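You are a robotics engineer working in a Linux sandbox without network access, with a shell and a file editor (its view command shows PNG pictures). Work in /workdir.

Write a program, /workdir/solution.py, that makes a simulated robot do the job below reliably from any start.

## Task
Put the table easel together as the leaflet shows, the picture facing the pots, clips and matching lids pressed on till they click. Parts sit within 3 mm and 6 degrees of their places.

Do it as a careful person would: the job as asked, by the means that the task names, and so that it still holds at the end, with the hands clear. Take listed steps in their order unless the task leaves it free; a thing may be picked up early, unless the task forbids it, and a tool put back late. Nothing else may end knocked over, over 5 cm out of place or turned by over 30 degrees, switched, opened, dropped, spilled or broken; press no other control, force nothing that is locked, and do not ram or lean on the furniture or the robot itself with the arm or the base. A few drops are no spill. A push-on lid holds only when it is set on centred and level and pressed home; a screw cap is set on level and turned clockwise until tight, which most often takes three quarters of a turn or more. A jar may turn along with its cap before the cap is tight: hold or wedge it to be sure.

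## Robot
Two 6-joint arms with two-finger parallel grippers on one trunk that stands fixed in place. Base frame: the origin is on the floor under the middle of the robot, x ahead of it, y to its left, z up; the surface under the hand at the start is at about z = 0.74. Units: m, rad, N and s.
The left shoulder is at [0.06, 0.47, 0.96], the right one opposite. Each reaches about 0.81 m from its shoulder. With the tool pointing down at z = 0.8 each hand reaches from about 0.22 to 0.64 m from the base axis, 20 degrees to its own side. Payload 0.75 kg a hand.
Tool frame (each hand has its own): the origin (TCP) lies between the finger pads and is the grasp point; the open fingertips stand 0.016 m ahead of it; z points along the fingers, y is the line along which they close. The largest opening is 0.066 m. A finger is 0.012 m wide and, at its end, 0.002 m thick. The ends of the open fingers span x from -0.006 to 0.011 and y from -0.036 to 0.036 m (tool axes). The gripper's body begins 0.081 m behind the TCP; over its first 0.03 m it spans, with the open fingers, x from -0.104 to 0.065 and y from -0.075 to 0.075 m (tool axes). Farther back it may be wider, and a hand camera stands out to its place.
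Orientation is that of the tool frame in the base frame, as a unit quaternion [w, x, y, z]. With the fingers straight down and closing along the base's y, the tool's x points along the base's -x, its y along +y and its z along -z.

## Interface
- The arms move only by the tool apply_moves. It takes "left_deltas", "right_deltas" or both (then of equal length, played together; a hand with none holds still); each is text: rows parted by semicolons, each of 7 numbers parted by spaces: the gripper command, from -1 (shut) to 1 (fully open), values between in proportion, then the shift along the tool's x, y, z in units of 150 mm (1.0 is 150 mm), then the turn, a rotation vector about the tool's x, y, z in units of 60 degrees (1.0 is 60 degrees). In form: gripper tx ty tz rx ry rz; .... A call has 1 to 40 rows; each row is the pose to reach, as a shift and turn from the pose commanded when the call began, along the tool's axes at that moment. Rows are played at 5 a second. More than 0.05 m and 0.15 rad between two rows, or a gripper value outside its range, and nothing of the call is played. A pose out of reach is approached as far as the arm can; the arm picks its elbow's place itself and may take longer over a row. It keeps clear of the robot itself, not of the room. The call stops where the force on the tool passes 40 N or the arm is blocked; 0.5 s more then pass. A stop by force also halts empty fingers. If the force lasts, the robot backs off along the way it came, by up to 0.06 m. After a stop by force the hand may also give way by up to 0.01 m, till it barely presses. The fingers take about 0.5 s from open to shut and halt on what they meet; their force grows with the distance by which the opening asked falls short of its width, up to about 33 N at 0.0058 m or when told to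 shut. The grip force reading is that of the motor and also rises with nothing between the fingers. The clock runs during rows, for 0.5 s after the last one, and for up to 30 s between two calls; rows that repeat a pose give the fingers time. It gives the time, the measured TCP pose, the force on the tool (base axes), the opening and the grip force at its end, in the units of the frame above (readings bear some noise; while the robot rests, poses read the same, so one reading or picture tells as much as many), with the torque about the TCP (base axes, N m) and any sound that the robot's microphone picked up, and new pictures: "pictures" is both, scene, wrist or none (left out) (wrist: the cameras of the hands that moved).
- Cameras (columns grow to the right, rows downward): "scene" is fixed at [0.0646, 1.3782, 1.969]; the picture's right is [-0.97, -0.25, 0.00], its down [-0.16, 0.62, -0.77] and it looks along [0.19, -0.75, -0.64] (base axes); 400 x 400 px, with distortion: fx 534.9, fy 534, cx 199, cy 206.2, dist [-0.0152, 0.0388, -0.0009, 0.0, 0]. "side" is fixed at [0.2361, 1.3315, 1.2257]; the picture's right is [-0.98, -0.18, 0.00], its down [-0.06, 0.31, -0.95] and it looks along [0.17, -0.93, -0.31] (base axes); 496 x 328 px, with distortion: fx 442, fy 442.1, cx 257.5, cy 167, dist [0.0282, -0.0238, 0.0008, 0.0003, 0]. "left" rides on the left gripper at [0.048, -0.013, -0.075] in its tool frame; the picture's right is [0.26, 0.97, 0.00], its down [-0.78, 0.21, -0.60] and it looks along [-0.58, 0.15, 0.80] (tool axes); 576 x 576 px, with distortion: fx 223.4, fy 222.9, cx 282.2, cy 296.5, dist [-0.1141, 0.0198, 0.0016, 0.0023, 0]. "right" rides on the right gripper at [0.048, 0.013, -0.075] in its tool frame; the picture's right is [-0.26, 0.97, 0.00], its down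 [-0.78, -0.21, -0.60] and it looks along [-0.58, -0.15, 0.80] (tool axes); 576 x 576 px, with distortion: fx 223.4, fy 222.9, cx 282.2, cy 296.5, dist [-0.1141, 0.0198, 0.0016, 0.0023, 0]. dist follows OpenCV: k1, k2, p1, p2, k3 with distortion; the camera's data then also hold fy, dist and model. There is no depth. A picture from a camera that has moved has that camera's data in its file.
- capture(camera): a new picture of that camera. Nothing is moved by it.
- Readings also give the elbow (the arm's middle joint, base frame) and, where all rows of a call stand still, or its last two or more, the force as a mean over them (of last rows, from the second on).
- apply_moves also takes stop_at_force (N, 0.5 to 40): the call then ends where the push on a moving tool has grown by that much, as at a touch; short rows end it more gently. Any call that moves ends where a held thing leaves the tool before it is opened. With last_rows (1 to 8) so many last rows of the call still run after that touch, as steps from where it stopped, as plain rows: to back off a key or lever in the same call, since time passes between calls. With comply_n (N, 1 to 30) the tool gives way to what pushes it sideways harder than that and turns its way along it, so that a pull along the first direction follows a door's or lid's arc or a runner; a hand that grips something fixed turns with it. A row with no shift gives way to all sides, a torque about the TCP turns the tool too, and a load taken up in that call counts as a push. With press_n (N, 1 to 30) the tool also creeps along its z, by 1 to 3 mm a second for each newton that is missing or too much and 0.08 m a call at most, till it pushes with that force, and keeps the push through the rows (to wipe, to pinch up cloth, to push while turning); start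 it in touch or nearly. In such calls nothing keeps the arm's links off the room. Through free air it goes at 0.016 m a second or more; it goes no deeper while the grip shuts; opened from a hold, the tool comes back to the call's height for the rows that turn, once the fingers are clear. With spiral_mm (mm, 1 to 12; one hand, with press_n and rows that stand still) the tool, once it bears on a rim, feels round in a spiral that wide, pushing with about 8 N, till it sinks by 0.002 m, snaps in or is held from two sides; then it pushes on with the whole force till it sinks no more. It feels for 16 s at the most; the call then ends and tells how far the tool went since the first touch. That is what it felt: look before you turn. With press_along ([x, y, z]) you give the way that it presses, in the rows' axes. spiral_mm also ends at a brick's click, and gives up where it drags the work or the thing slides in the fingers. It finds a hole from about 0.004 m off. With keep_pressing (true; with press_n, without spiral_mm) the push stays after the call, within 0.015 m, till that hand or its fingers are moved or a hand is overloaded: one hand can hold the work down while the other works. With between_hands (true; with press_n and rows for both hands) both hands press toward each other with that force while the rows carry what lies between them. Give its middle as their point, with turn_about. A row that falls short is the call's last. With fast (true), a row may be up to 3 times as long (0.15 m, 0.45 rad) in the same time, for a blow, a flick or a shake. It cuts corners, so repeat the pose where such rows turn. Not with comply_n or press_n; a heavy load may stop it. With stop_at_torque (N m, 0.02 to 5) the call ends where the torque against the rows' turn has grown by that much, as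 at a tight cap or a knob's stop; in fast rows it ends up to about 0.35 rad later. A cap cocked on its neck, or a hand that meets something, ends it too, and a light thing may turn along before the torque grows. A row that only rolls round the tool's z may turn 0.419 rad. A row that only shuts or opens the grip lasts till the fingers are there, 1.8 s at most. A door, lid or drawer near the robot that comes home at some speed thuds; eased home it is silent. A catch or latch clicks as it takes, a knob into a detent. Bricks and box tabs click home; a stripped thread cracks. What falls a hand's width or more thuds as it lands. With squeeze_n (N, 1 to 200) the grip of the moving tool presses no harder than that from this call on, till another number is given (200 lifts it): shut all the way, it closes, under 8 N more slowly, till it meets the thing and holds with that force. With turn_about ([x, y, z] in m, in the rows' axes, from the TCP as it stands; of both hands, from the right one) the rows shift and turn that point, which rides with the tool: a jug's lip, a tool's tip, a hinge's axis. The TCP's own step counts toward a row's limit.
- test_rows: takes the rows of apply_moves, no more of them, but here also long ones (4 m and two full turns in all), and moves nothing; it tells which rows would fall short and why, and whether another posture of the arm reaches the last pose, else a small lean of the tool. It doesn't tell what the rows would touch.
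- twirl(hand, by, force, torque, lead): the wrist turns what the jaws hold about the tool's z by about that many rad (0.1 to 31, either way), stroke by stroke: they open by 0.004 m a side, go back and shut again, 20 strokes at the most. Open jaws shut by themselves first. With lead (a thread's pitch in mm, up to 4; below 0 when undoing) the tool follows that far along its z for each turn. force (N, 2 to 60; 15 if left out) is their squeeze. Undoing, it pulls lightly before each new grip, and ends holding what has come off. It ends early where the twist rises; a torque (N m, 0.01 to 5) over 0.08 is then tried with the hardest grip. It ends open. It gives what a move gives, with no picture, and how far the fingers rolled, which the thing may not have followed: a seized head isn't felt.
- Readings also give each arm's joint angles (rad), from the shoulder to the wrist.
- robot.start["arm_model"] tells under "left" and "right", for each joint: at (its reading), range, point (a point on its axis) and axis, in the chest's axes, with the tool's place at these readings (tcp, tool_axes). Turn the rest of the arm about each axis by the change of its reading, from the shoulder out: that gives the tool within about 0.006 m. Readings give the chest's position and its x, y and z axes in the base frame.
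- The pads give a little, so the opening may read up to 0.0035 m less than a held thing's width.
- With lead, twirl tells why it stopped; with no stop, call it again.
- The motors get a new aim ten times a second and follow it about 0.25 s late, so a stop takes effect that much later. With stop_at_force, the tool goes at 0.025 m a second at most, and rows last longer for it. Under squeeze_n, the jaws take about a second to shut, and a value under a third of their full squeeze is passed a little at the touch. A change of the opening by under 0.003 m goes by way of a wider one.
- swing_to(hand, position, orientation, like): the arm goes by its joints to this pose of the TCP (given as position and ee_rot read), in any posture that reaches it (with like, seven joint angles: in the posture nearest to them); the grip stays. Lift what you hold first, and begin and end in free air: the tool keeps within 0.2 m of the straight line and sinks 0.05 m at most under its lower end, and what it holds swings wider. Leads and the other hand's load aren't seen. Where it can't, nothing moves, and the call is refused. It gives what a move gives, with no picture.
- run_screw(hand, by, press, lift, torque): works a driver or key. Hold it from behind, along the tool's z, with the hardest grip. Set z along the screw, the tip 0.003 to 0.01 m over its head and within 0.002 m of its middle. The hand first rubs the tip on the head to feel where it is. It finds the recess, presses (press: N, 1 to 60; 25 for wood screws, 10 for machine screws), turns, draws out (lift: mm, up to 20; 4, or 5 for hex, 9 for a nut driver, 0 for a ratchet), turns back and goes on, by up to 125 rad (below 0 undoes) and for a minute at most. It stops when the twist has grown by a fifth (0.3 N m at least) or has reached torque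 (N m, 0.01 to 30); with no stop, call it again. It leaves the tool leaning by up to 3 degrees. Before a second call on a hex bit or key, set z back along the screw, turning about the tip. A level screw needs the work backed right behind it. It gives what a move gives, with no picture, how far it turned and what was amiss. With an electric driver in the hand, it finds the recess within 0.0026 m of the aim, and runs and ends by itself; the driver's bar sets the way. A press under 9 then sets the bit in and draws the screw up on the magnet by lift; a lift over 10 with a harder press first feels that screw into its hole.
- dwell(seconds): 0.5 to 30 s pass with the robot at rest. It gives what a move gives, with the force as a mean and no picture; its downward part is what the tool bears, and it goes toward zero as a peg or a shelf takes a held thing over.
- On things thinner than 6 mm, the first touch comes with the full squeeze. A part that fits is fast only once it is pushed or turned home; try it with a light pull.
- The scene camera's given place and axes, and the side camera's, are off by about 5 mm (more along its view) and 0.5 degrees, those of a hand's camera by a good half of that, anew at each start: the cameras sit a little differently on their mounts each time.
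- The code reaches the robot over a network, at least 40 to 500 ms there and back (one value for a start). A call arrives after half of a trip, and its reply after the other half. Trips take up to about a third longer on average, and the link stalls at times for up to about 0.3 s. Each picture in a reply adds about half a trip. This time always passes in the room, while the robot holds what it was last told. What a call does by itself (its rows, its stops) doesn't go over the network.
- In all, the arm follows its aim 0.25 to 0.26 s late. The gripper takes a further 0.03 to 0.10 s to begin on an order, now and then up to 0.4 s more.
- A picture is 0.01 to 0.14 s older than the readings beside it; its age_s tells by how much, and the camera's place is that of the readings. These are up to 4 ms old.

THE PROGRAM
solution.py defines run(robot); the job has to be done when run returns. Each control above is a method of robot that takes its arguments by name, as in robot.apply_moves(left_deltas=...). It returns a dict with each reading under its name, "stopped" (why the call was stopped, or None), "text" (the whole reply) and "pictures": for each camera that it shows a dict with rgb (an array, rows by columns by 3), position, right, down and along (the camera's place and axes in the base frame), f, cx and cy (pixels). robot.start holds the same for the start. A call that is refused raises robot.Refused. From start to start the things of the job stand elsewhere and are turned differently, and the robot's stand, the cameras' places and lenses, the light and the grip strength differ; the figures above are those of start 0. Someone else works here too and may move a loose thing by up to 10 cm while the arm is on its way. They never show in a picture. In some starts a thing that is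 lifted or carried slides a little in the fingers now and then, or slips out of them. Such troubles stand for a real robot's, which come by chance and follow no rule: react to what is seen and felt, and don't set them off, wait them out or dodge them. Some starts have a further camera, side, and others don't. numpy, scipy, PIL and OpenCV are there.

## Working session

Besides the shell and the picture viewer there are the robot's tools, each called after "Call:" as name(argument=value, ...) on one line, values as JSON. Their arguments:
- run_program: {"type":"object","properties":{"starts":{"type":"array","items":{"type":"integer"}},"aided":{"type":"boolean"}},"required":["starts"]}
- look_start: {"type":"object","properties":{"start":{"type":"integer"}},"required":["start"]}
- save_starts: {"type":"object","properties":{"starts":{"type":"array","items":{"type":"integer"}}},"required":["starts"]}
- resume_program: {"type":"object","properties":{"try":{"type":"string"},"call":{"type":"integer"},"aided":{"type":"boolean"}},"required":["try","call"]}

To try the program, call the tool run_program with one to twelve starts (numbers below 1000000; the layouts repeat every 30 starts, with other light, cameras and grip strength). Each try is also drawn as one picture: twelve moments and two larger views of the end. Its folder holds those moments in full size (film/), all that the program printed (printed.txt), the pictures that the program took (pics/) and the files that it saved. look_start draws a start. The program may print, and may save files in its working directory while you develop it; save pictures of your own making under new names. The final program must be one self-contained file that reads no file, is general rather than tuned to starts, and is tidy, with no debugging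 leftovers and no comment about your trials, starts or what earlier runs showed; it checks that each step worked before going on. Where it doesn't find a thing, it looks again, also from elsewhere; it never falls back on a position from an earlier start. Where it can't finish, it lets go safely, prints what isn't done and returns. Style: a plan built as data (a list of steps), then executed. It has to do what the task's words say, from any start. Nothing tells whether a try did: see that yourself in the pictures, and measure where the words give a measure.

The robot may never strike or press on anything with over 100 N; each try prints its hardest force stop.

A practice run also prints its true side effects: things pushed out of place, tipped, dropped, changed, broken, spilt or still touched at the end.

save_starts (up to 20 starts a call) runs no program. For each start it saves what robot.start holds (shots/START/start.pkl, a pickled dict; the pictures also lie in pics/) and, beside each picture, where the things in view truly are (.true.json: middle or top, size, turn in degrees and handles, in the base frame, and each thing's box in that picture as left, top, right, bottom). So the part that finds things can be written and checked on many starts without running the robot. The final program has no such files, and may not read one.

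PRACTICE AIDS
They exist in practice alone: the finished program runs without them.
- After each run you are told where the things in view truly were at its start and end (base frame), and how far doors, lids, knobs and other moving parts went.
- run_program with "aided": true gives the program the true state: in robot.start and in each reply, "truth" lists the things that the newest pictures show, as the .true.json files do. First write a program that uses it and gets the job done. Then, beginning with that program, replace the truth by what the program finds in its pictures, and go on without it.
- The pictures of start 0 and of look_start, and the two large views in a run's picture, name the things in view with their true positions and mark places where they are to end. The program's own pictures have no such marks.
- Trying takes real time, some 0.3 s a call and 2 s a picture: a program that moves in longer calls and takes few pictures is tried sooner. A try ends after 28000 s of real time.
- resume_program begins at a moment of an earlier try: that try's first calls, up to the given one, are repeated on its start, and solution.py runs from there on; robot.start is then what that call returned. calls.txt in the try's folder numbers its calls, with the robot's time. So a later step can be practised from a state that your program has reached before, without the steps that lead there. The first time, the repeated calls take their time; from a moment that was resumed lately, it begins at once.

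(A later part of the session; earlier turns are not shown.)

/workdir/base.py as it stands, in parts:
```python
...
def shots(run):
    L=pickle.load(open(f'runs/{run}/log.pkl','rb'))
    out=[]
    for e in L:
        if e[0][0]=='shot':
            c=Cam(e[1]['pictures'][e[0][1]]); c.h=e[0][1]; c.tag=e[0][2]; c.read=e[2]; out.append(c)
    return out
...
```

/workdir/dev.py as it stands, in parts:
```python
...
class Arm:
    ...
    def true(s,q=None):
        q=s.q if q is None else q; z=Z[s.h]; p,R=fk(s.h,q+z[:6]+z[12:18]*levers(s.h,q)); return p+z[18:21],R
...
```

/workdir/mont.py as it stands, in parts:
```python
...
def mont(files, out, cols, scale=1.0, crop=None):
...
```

View /workdir/v/lay.png

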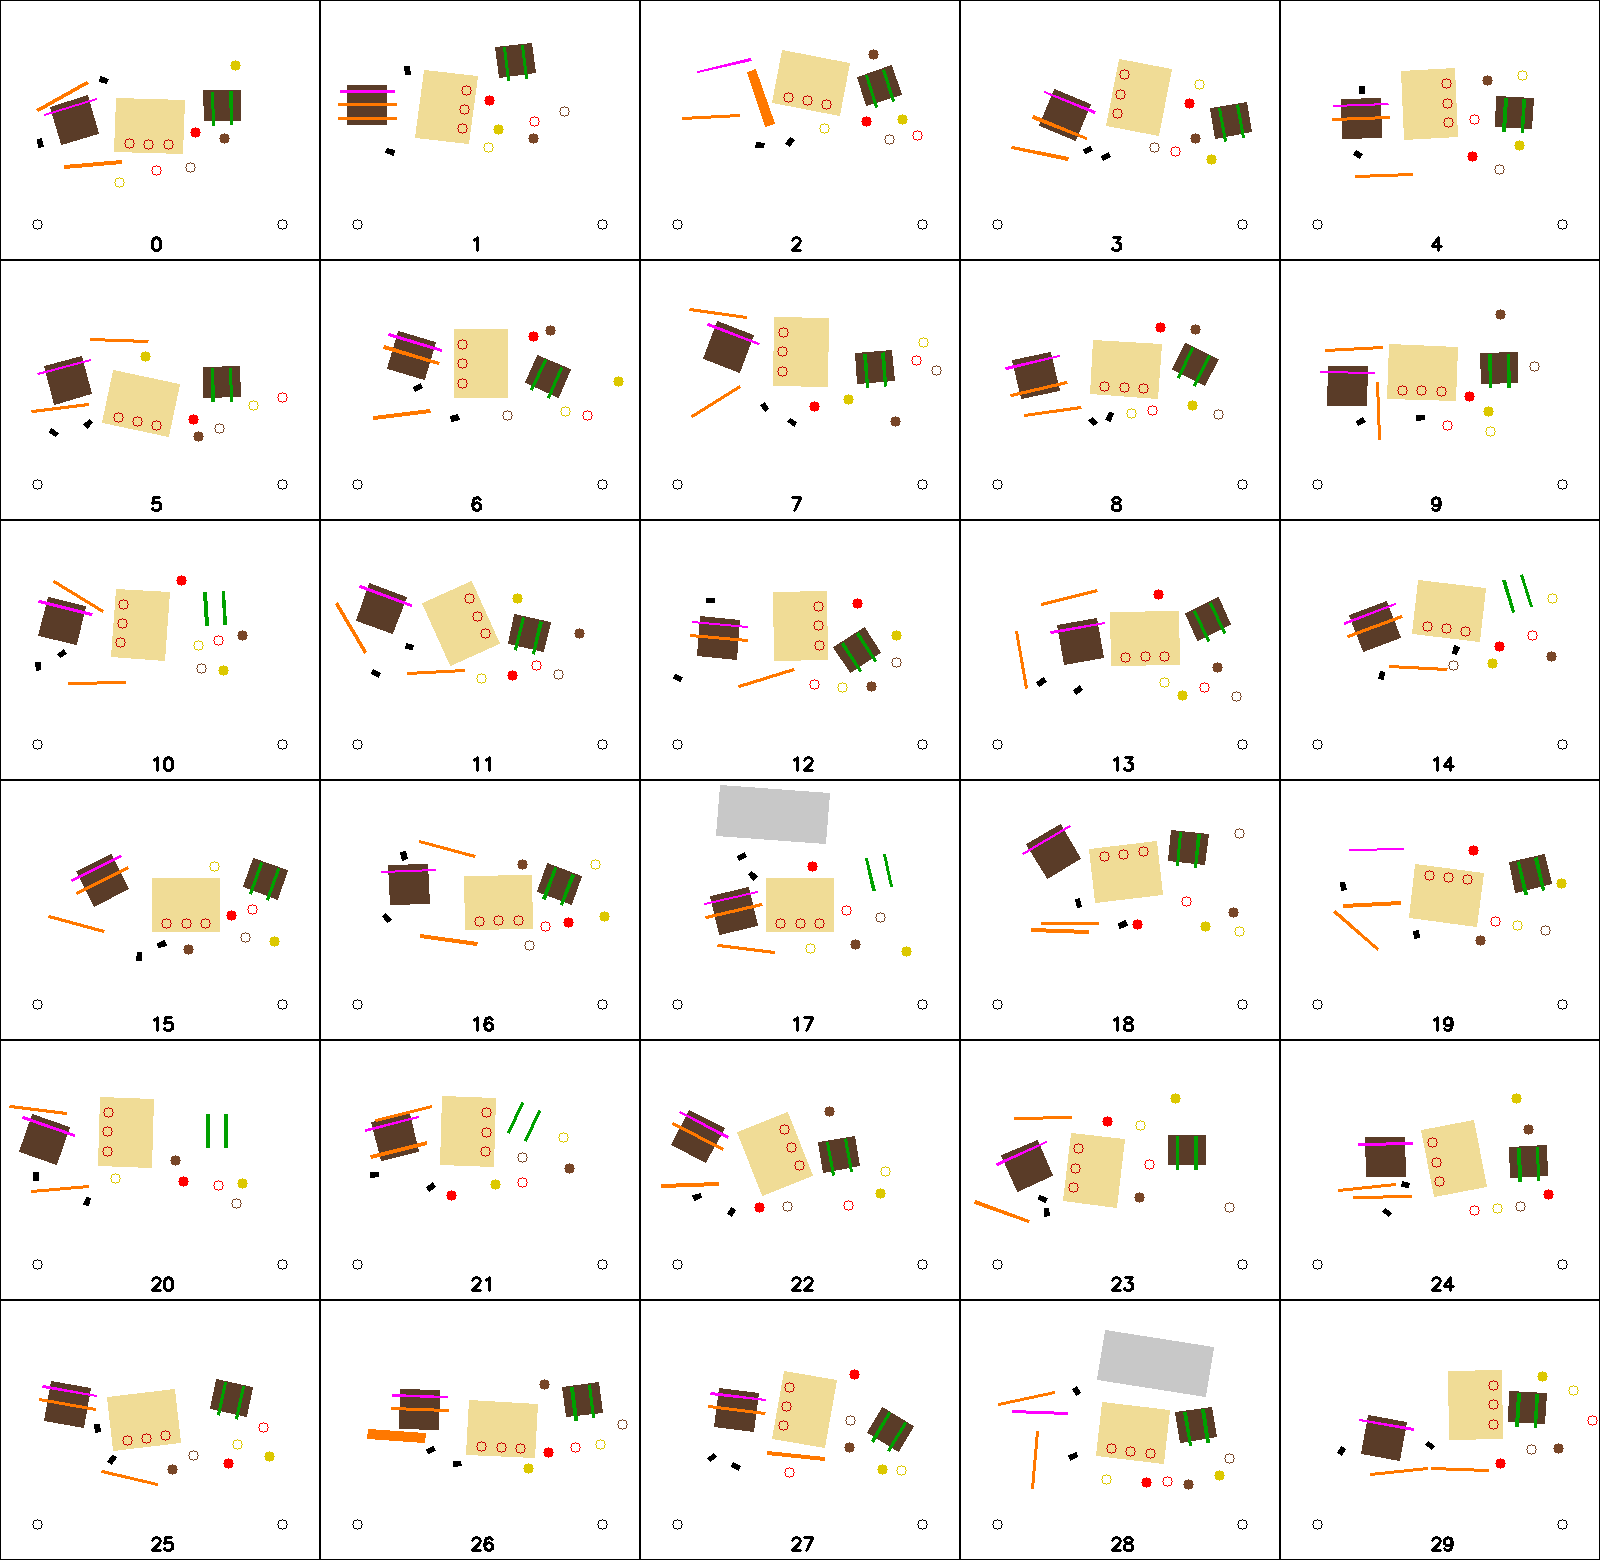

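```bash
cd /workdir && cat mont.py layouts.py && ls shots/0 shots/0/pics start0/pics runs && python3 -c "
import json,glob
print(open(glob.glob('shots/0/pics/*scene.true.json')[0]).read()[:3000])
from base import *
for r in ['005_start0','007_start0','009_start0','010_start0']:
    print(r,[(i,c.h[0],c.tag) for i,c in enumerate(shots(r))])
"
```

```text
import sys, cv2, numpy as np
def mont(files, out, cols, scale=1.0, crop=None):
    ims=[]
    for f in files:
        im=cv2.imread(f) if isinstance(f,str) else f
        if crop: im=im[crop[1]:crop[3],crop[0]:crop[2]]
        im=cv2.resize(im,None,fx=scale,fy=scale,interpolation=cv2.INTER_CUBIC if scale>1 else cv2.INTER_AREA)
        ims.append(im)
    h=max(i.shape[0] for i in ims); w=max(i.shape[1] for i in ims)
    rows=(len(ims)+cols-1)//cols
    M=np.zeros((rows*h,cols*w,3),np.uint8)
    for k,i in enumerate(ims):
        M[(k//cols)*h:(k//cols)*h+i.shape[0],(k%cols)*w:(k%cols)*w+i.shape[1]]=i
    cv2.imwrite(out,M)
if __name__=='__main__':
    out=sys.argv[1]; cols=int(sys.argv[2]); sc=float(sys.argv[3]); fs=sys.argv[4:]
    crop=None
    if ',' in fs[0]: crop=[int(x) for x in fs[0].split(',')]; fs=fs[1:]
    mont(fs,out,cols,sc,crop)
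import json,pickle,numpy as np,cv2
def truth(s):
    T={}
    for c in ['scene','side','left','right']:
        try: t=json.load(open(f'shots/{s}/pics/000_{c}.true.json'))['things']
        except: continue
        for x in t: T[(x['name'],tuple(x['centre']))]=x
    return [T[k] for k in sorted(T)]
if __name__=='__main__':
  ims=[]
  col={'easel leaflet':(200,200,200),'easel base':(150,220,240),'green easel side':(0,160,0),'orange cross rail':(0,120,255),'picture board':(255,0,255),'slotted rest':(40,60,90),'slotted block':(40,60,90),'black picture clip':(0,0,0)}
  for s in range(30):
    im=np.full((260,320,3),255,np.uint8)
    P=lambda x,y:(int(160-y*260),int(240-x*260))
    for x in sorted(truth(s),key=lambda x:-x['size'][0]*x['size'][1]):
        c=x['centre'];a=np.radians(x['yaw']);sx,sy=x['size'][:2]
        if x['tilt']==90 and 'rail' in x['name']: sy=x['size'][2]
        n=x['name']
        cc=col.get(n) or {'yellow':(0,200,220),'red':(0,0,255),'brown':(40,70,120)}[n.split()[0]]
        if 'pot' in n:
            cv2.circle(im,P(*c[:2]),5,cc,-1 if 'lid' not in n else 1); 
            if x['tilt']: print(s,x)
            continue
        pts=[P(c[0]+u*sx/2*np.cos(a)-v*sy/2*np.sin(a),c[1]+u*sx/2*np.sin(a)+v*sy/2*np.cos(a)) for u,v in[(1,1),(1,-1),(-1,-1),(-1,1)]]
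        cv2.fillPoly(im,[np.array(pts)],cc)
        if x['tilt']: print(s,x['name'],x['centre'],x['yaw'],x['tilt'])
        if n=='easel base':
            for k in(-1,0,1): cv2.circle(im,P(c[0]+0.07*np.sin(a)+k*.075*np.cos(a),c[1]-0.07*np.cos(a)+k*.075*np.sin(a)),5,(0,0,200),1)
    cv2.circle(im,P(.06,.47),5,(0,0,0));cv2.circle(im,P(.06,-.47),5,(0,0,0))
    cv2.putText(im,str(s),(150,250),0,.6,(0,0,0),2); cv2.rectangle(im,(0,0),(319,259),(0,0,0))
    ims.append(im)
  from mont import mont
  mont(ims,'v/lay.png',5)
runs:
003_start7
004_start0
005_start0
006_start0
007_start0
008_start1
008_start2
008_start3
008_start4
009_start0
010_start0

shots/0:
pics
start.pkl

shots/0/pics:
000_left.json
000_left.png
000_left.true.json
000_right.json
000_right.png
000_right.true.json
000_scene.json
000_scene.png
000_scene.true.json
000_side.json
000_side.png
000_side.true.json

start0/pics:
000_left.json
000_left.png
000_right.json
000_right.png
000_scene.json
000_scene.png
000_side.json
000_side.png
{"time_s": 0.0, "things": [{"name": "easel base", "centre": [0.438, 0.041, 0.75], "size": [0.26, 0.205, 0.02], "yaw": -92.0, "tilt": 0, "foot_top_z": [0.74, 0.76], "box": [146, 190, 224, 253]}, {"name": "green easel side", "centre": [0.505, -0.204, 0.833], "size": [0.009, 0.127, 0.153], "yaw": -89.0, "tilt": 0, "foot_top_z": [0.757, 0.91], "box": [173, 138, 203, 174]}, {"name": "green easel side", "centre": [0.507, -0.274, 0.833], "size": [0.009, 0.127, 0.153], "yaw": -89.0, "tilt": 0, "foot_top_z": [0.757, 0.91], "box": [177, 128, 192, 141]}, {"name": "orange cross rail", "centre": [0.29, 0.259, 0.757], "size": [0.22, 0.009, 0.034], "yaw": -85.0, "tilt": 0, "foot_top_z": [0.74, 0.774], "box": [207, 242, 221, 302]}, {"name": "orange cross rail", "centre": [0.551, 0.375, 0.757], "size":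 [0.22, 0.009, 0.034], "yaw": 119.0, "tilt": 0, "foot_top_z": [0.74, 0.774], "box": [114, 253, 129, 314]}, {"name": "picture board", "centre": [0.511, 0.344, 0.828], "size": [0.21, 0.006, 0.148], "yaw": -73.0, "tilt": 0, "foot_top_z": [0.754, 0.902], "box": [131, 219, 140, 305]}, {"name": "yellow paint pot", "centre": [0.671, -0.292, 0.762], "size": [0.04, 0.04, 0.044], "yaw": 22.0, "tilt": 0, "foot_top_z": [0.74, 0.784], "box": [147, 147, 157, 161]}, {"name": "red paint pot", "centre": [0.412, -0.136, 0.762], "size": [0.04, 0.04, 0.044], "yaw": 108.0, "tilt": 0, "foot_top_z": [0.74, 0.784], "box": [201, 180, 211, 195]}, {"name": "brown paint pot", "centre": [0.389, -0.249, 0.762], "size": [0.04, 0.04, 0.044], "yaw": -18.0, "tilt": 0, "foot_top_z": [0.74, 0.784], "box": [213, 174, 222, 178]}, {"name": "black picture clip", "centre": [0.614, 0.217, 0.755], "size": [0.03, 0.018, 0.03], "yaw": -111.0, "tilt": 0, "foot_top_z": [0.74, 0.77], "box": [115, 237, 126, 250]}, {"name": "black picture clip", "centre": [0.372, 0.461, 0.755], "size": [0.03, 0.018, 0.03], "yaw": -168.0, "tilt": 0, "foot_top_z": [0.74, 0.77], "box": [165, 310, 176, 322]}, {"name": "yellow pot lid", "centre": [0.221, 0.157, 0.746], "size": [0.044, 0.043, 0.013], "yaw": -146.0, "tilt": 0, "foot_top_z": [0.74, 0.753], "box": [236, 248, 249, 260]}, {"name": "red pot lid", "centre": [0.267, 0.013, 0.746], "size": [0.044, 0.043, 0.013], "yaw": 0.0, "tilt": 0, "foot_top_z": [0.74, 0.753], "box": [231, 218, 243, 229]}, {"name": "brown pot lid", "centre": [0.28, -0.119, 0.746], "size": [0.044, 0.043, 0.013], "yaw": -168.0, "tilt": 0, "foot_top_z": [0.74, 0.753], "box": [234, 194, 246, 205]}, {"name": "slotted rest", "centre": [0.461, 0.329, 0.753], "size": [0.15, 0.15, 0.026], "yaw": -73.0, "tilt": 0, "foot_top_z":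 [0.74, 0.766], "box": [128, 258, 180, 300]}, {"name": "slotted block", "centre": [0.517, -0.239, 0.755], "size": [0.14, 0.115, 0.03], "yaw": -89.0, "tilt": 0, "foot_top_z": [0.74, 0.77], "box": [178, 168, 200, 185]}]}
005_start0 [(0, 'r', 'side'), (1, 'r', 'side'), (2, 'r', 'side'), (3, 'r', 'side'), (4, 'r', 'side'), (5, 'r', 'pot'), (6, 'r', 'lid'), (7, 'r', 'lid'), (8, 'r', 'lid'), (9, 'r', 'base'), (10, 'r', 'base'), (11, 'r', 'base'), (12, 'r', 'base'), (13, 'r', 'base'), (14, 'r', 'base'), (15, 'r', 'base'), (16, 'r', 'base'), (17, 'l', 'base'), (18, 'l', 'base'), (19, 'l', 'base'), (20, 'l', 'base'), (21, 'l', 'base'), (22, 'l', 'base'), (23, 'l', 'leaflet'), (24, 'l', 'leaflet'), (25, 'l', 'leaflet'), (26, 'l', 'pic'), (27, 'l', 'pic'), (28, 'l', 'pic'), (29, 'l', 'pic'), (30, 'l', 'pic'), (31, 'l', 'pic'), (32, 'l', 'pic'), (33, 'l', 'pic'), (34, 'l', 'rail'), (35, 'l', 'rail'), (36, 'l', 'rail'), (37, 'l', 'rail'), (38, 'l', 'rail'), (39, 'l', 'clip'), (40, 'l', 'clip'), (41, 'l', 'clip')]
007_start0 [(0, 'r', 'fing'), (1, 'r', 'fing'), (2, 'r', 'fing'), (3, 'r', 'fing'), (4, 'r', 'fing'), (5, 'r', 'fing'), (6, 'r', 'fing'), (7, 'l', 'hand'), (8, 'l', 'hand'), (9, 'l', 'hand'), (10, 'l', 'hand'), (11, 'r', 'well'), (12, 'r', 'well'), (13, 'r', 'well'), (14, 'r', 'well'), (15, 's', '')]
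009_start0 [(0, 'r', 'brown pot lid pre'), (1, 'r', 'brown pot lid grasp'), (2, 'r', 'brown pot lid held'), (3, 'l', 'brown pot lid'), (4, 'r', 'brown pot lid held2'), (5, 'l', 'black picture clip pre'), (6, 'l', 'black picture clip grasp'), (7, 'l', 'black picture clip held'), (8, 'r', 'black picture clip'), (9, 'r', 'black picture clip'), (10, 'l', 'black picture clip held2'), (11, 'l', 'orange cross rail pre'), (12, 'l', 'orange cross rail grasp'), (13, 'l', 'orange cross rail held'), (14, 'r', 'orange cross rail'), (15, 'l', 'orange cross rail held2')]
010_start0 [(0, 'r', 'green easel side pre'), (1, 'r', 'green easel side grasp'), (2, 'r', 'green easel side held'), (3, 'l', 'green easel side'), (4, 'l', 'green easel side'), (5, 'l', 'green easel side'), (6, 'l', 'green easel side'), (7, 'l', 'green easel side'), (8, 'r', 'green easel side held2'), (9, 'r', 'brown paint pot pre'), (10, 'r', 'brown paint pot grasp'), (11, 'r', 'brown paint pot held'), (12, 'l', 'brown paint pot'), (13, 'l', 'brown paint pot'), (14, 'r', 'brown paint pot held2'), (15, 'l', 'picture board pre'), (16, 'l', 'picture board grasp'), (17, 'l', 'picture board held'), (18, 'r', 'picture board'), (19, 'r', 'picture board'), (20, 'l', 'picture board held2')]
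```

```bash
cd /workdir && python3 -c "
from base import *
from mont import mont
S=shots('005_start0'); A=shots('009_start0'); B=shots('010_start0')
f=lambda c:c.rgb[...,::-1]
mont([f(S[24]),f(S[25]),f(A[3]),f(A[8]),f(A[14]),f(B[3]),f(B[12]),f(B[18]),f(B[6])],'v/a.png',3)
"
```

```text
(no output)
```

View /workdir/v/a.png

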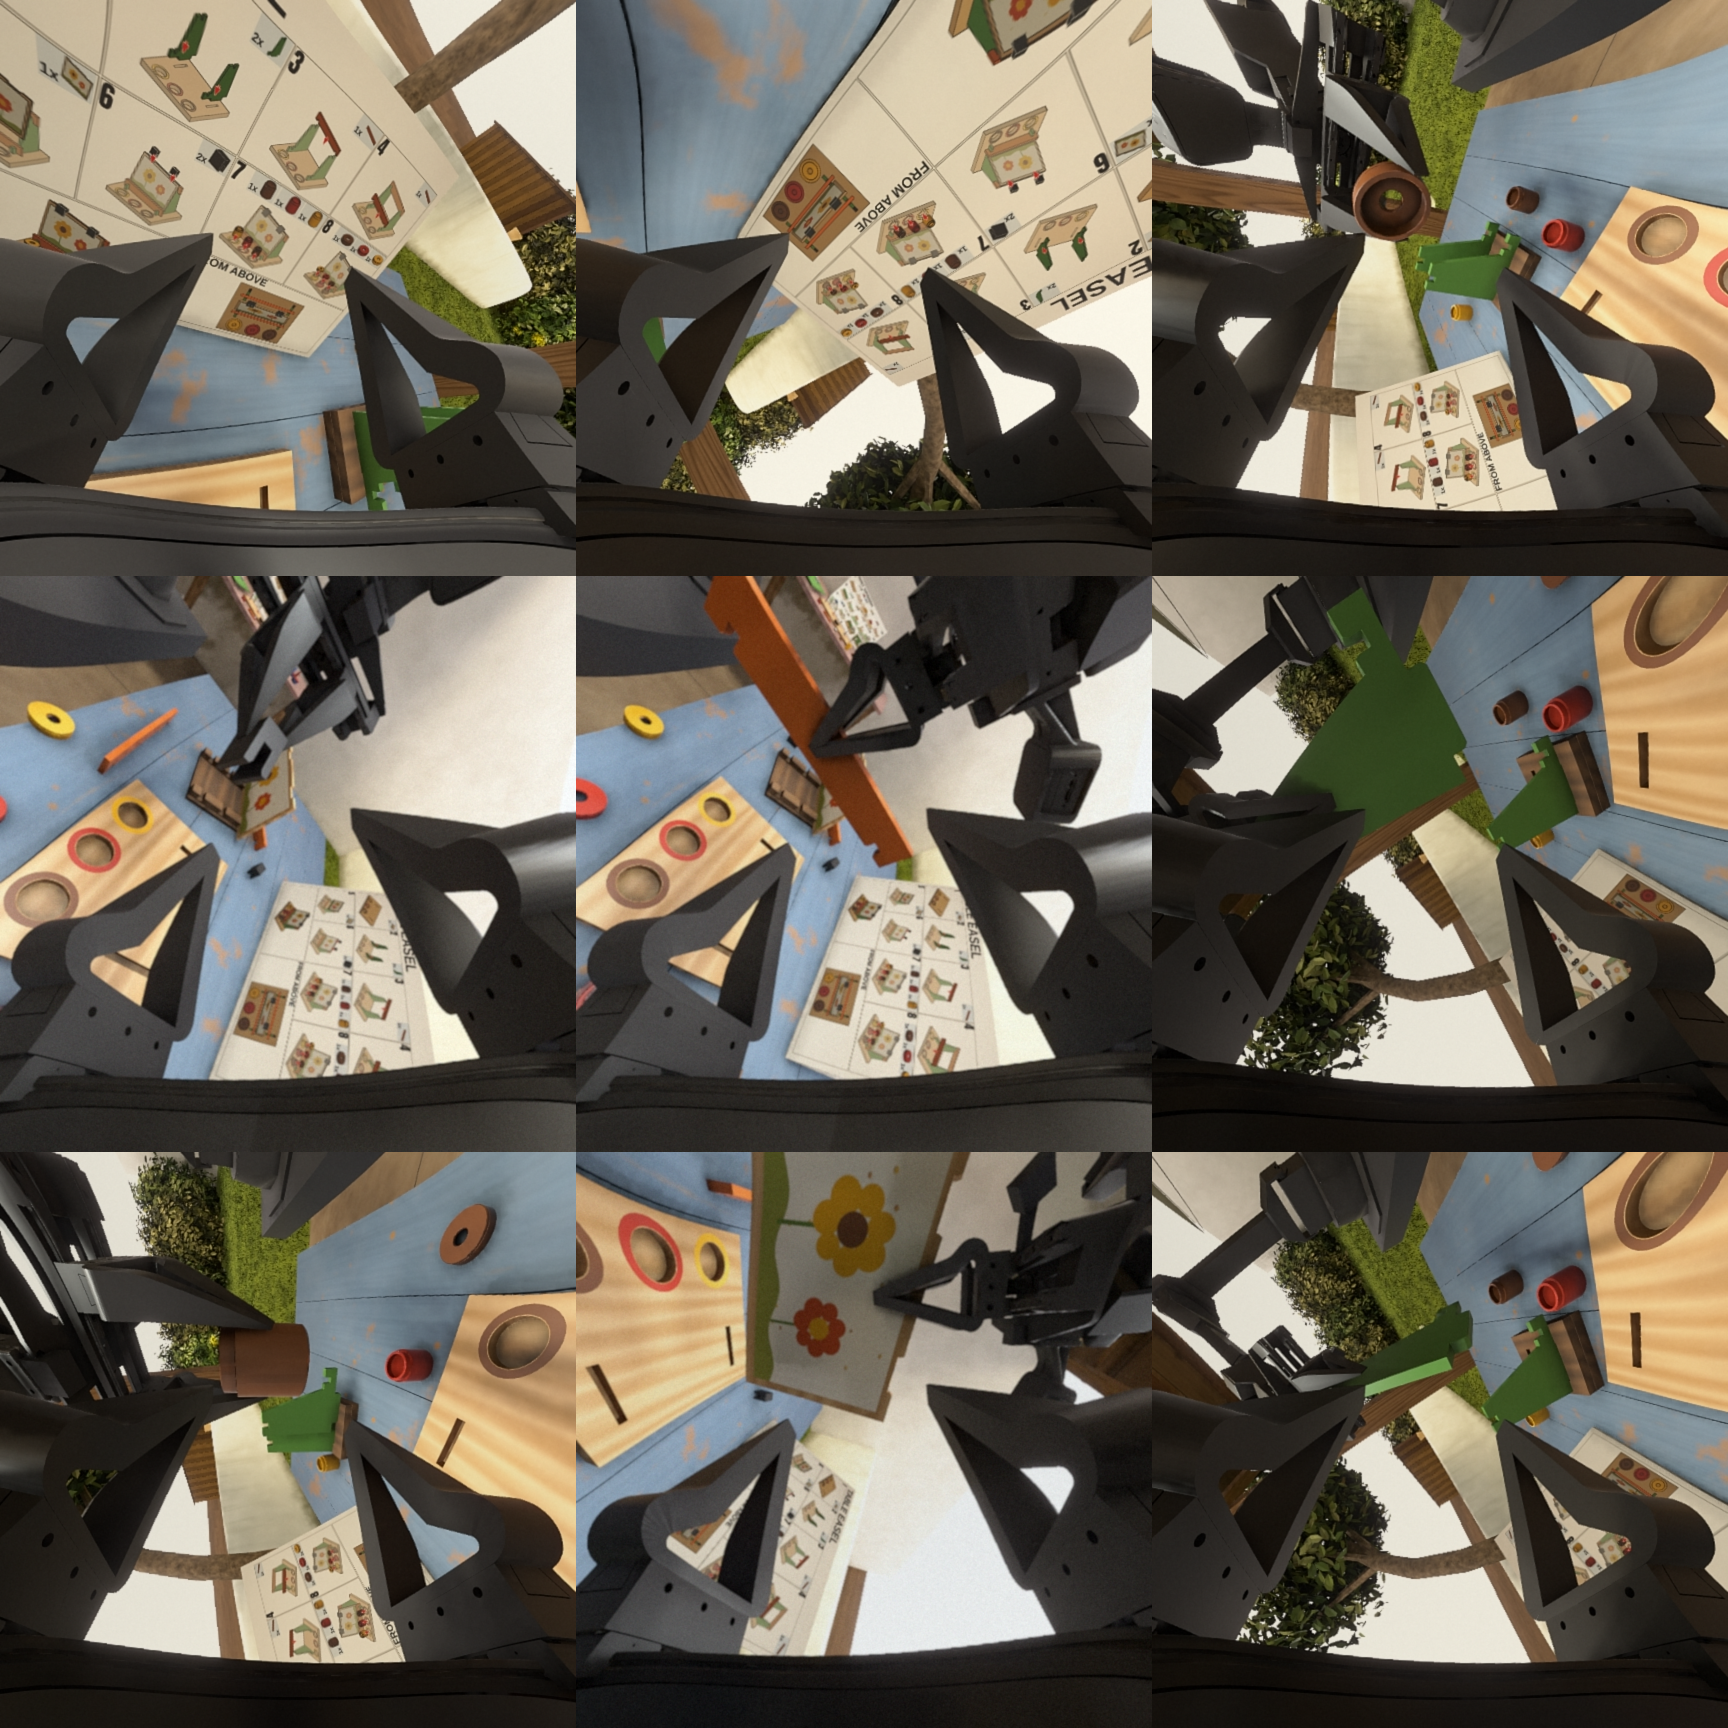

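```bash
cd /workdir && python3 -c "
from mont import mont
mont([f'shots/{s}/pics/000_left.png' for s in range(30)],'v/a.png',6,0.5)
"
```

```text
(no output)
```

View /workdir/v/a.png

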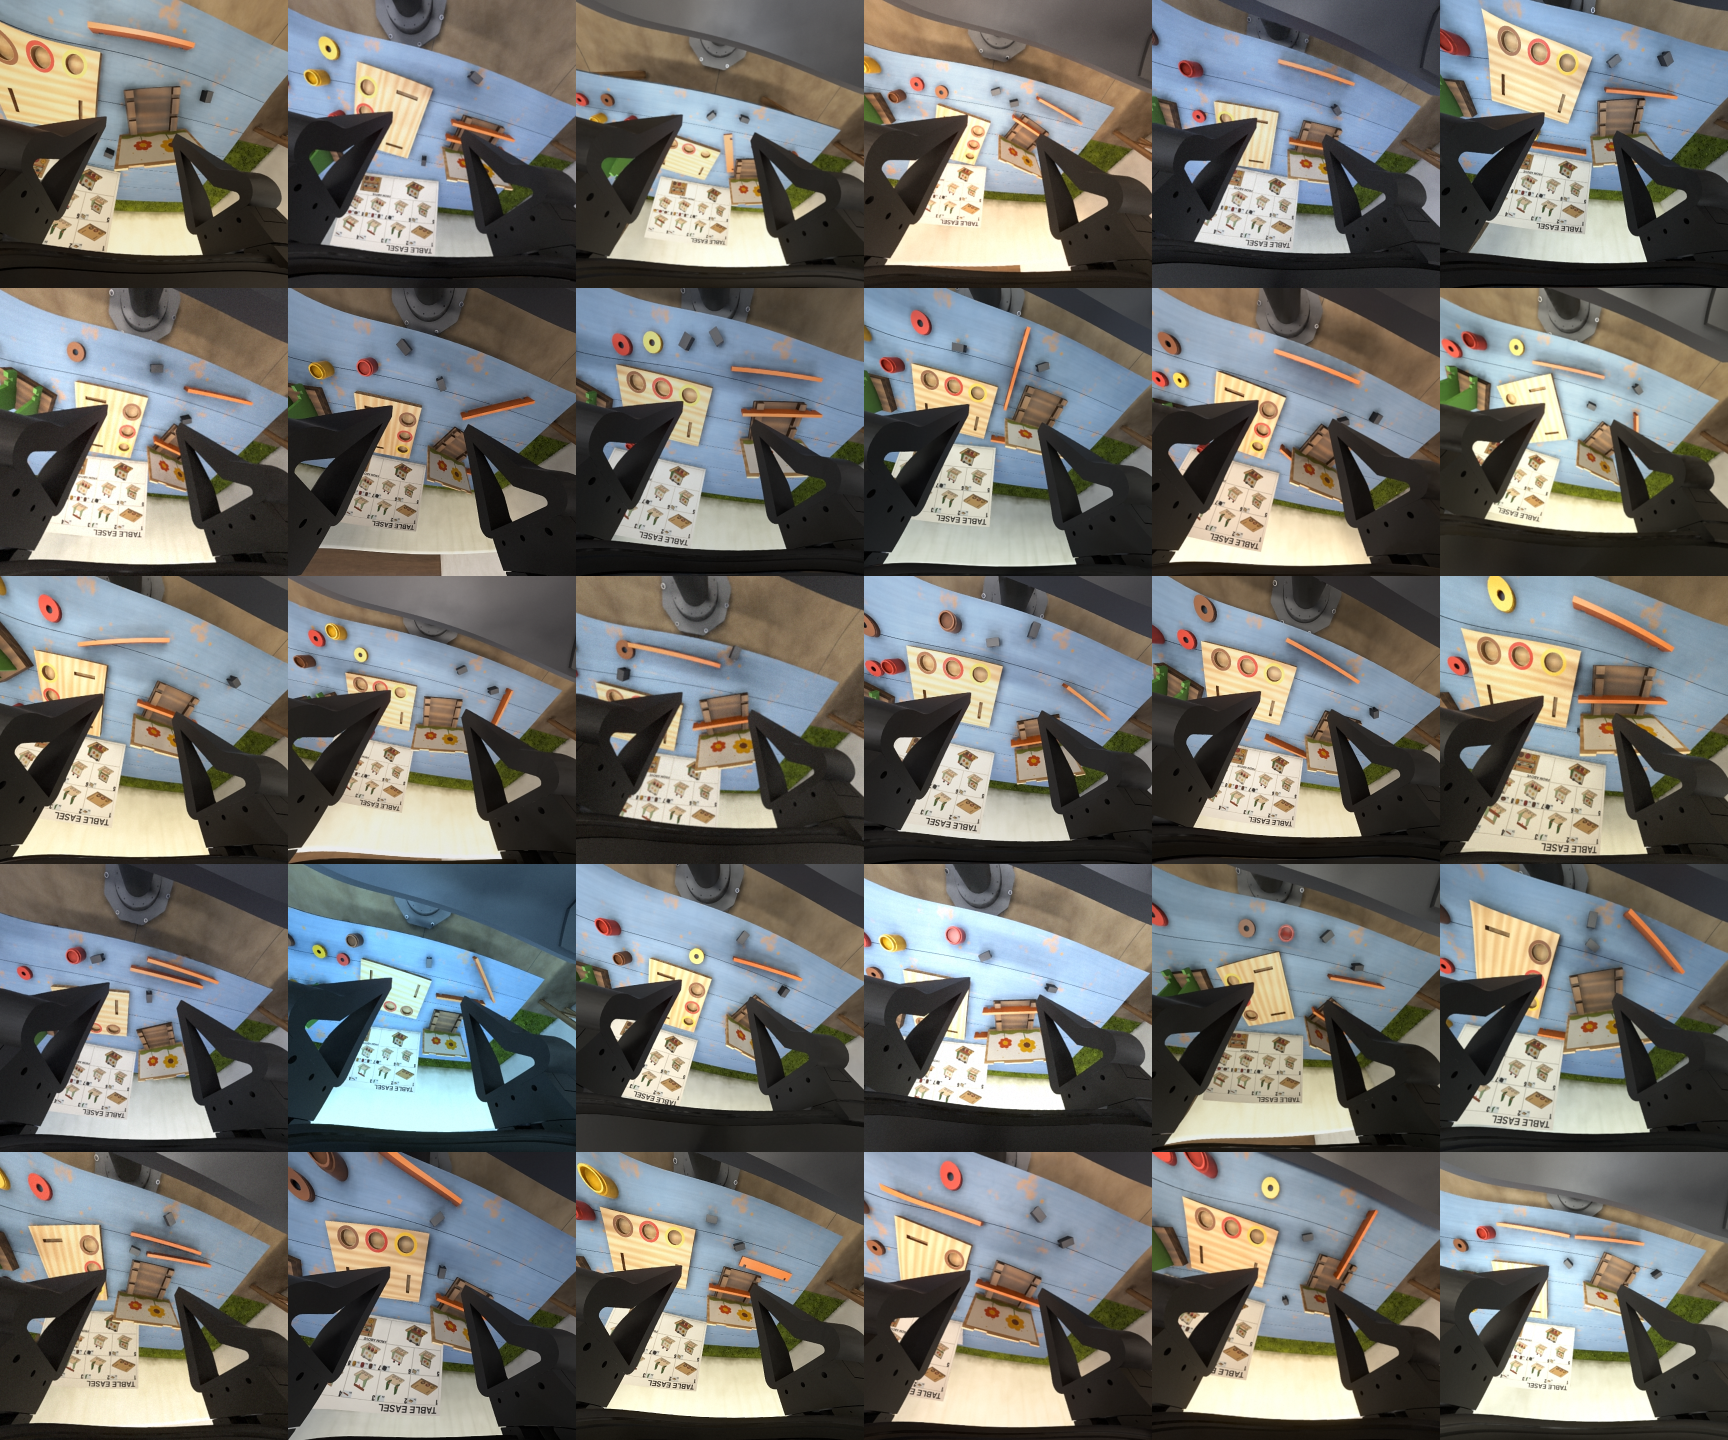

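```bash
cd /workdir && python3 -c "
from base import *
from mont import mont
S=shots('005_start0'); A=shots('009_start0'); B=shots('010_start0'); H=shots('007_start0')
def f(c,x,y,w,g=1): 
    im=c.rgb[max(0,y):y+w,max(0,x):x+w,::-1]; im=(255*(im/255.)**g).astype(np.uint8)
    return cv2.resize(im,None,fx=520/w,fy=520/w,interpolation=cv2.INTER_CUBIC)
mont([f(A[3],180,140,110,.6),f(A[8],200,130,90,.5),f(A[9],170,120,140,.5),f(B[12],205,155,110,.6),f(B[3],150,0,200,.7),f(B[6],190,130,140,.7),f(H[7],100,0,400,.6),f(H[8],100,0,400,.6),f(H[9],100,0,400,.6)],'v/a.png',3)
"
```

```text
(no output)
```

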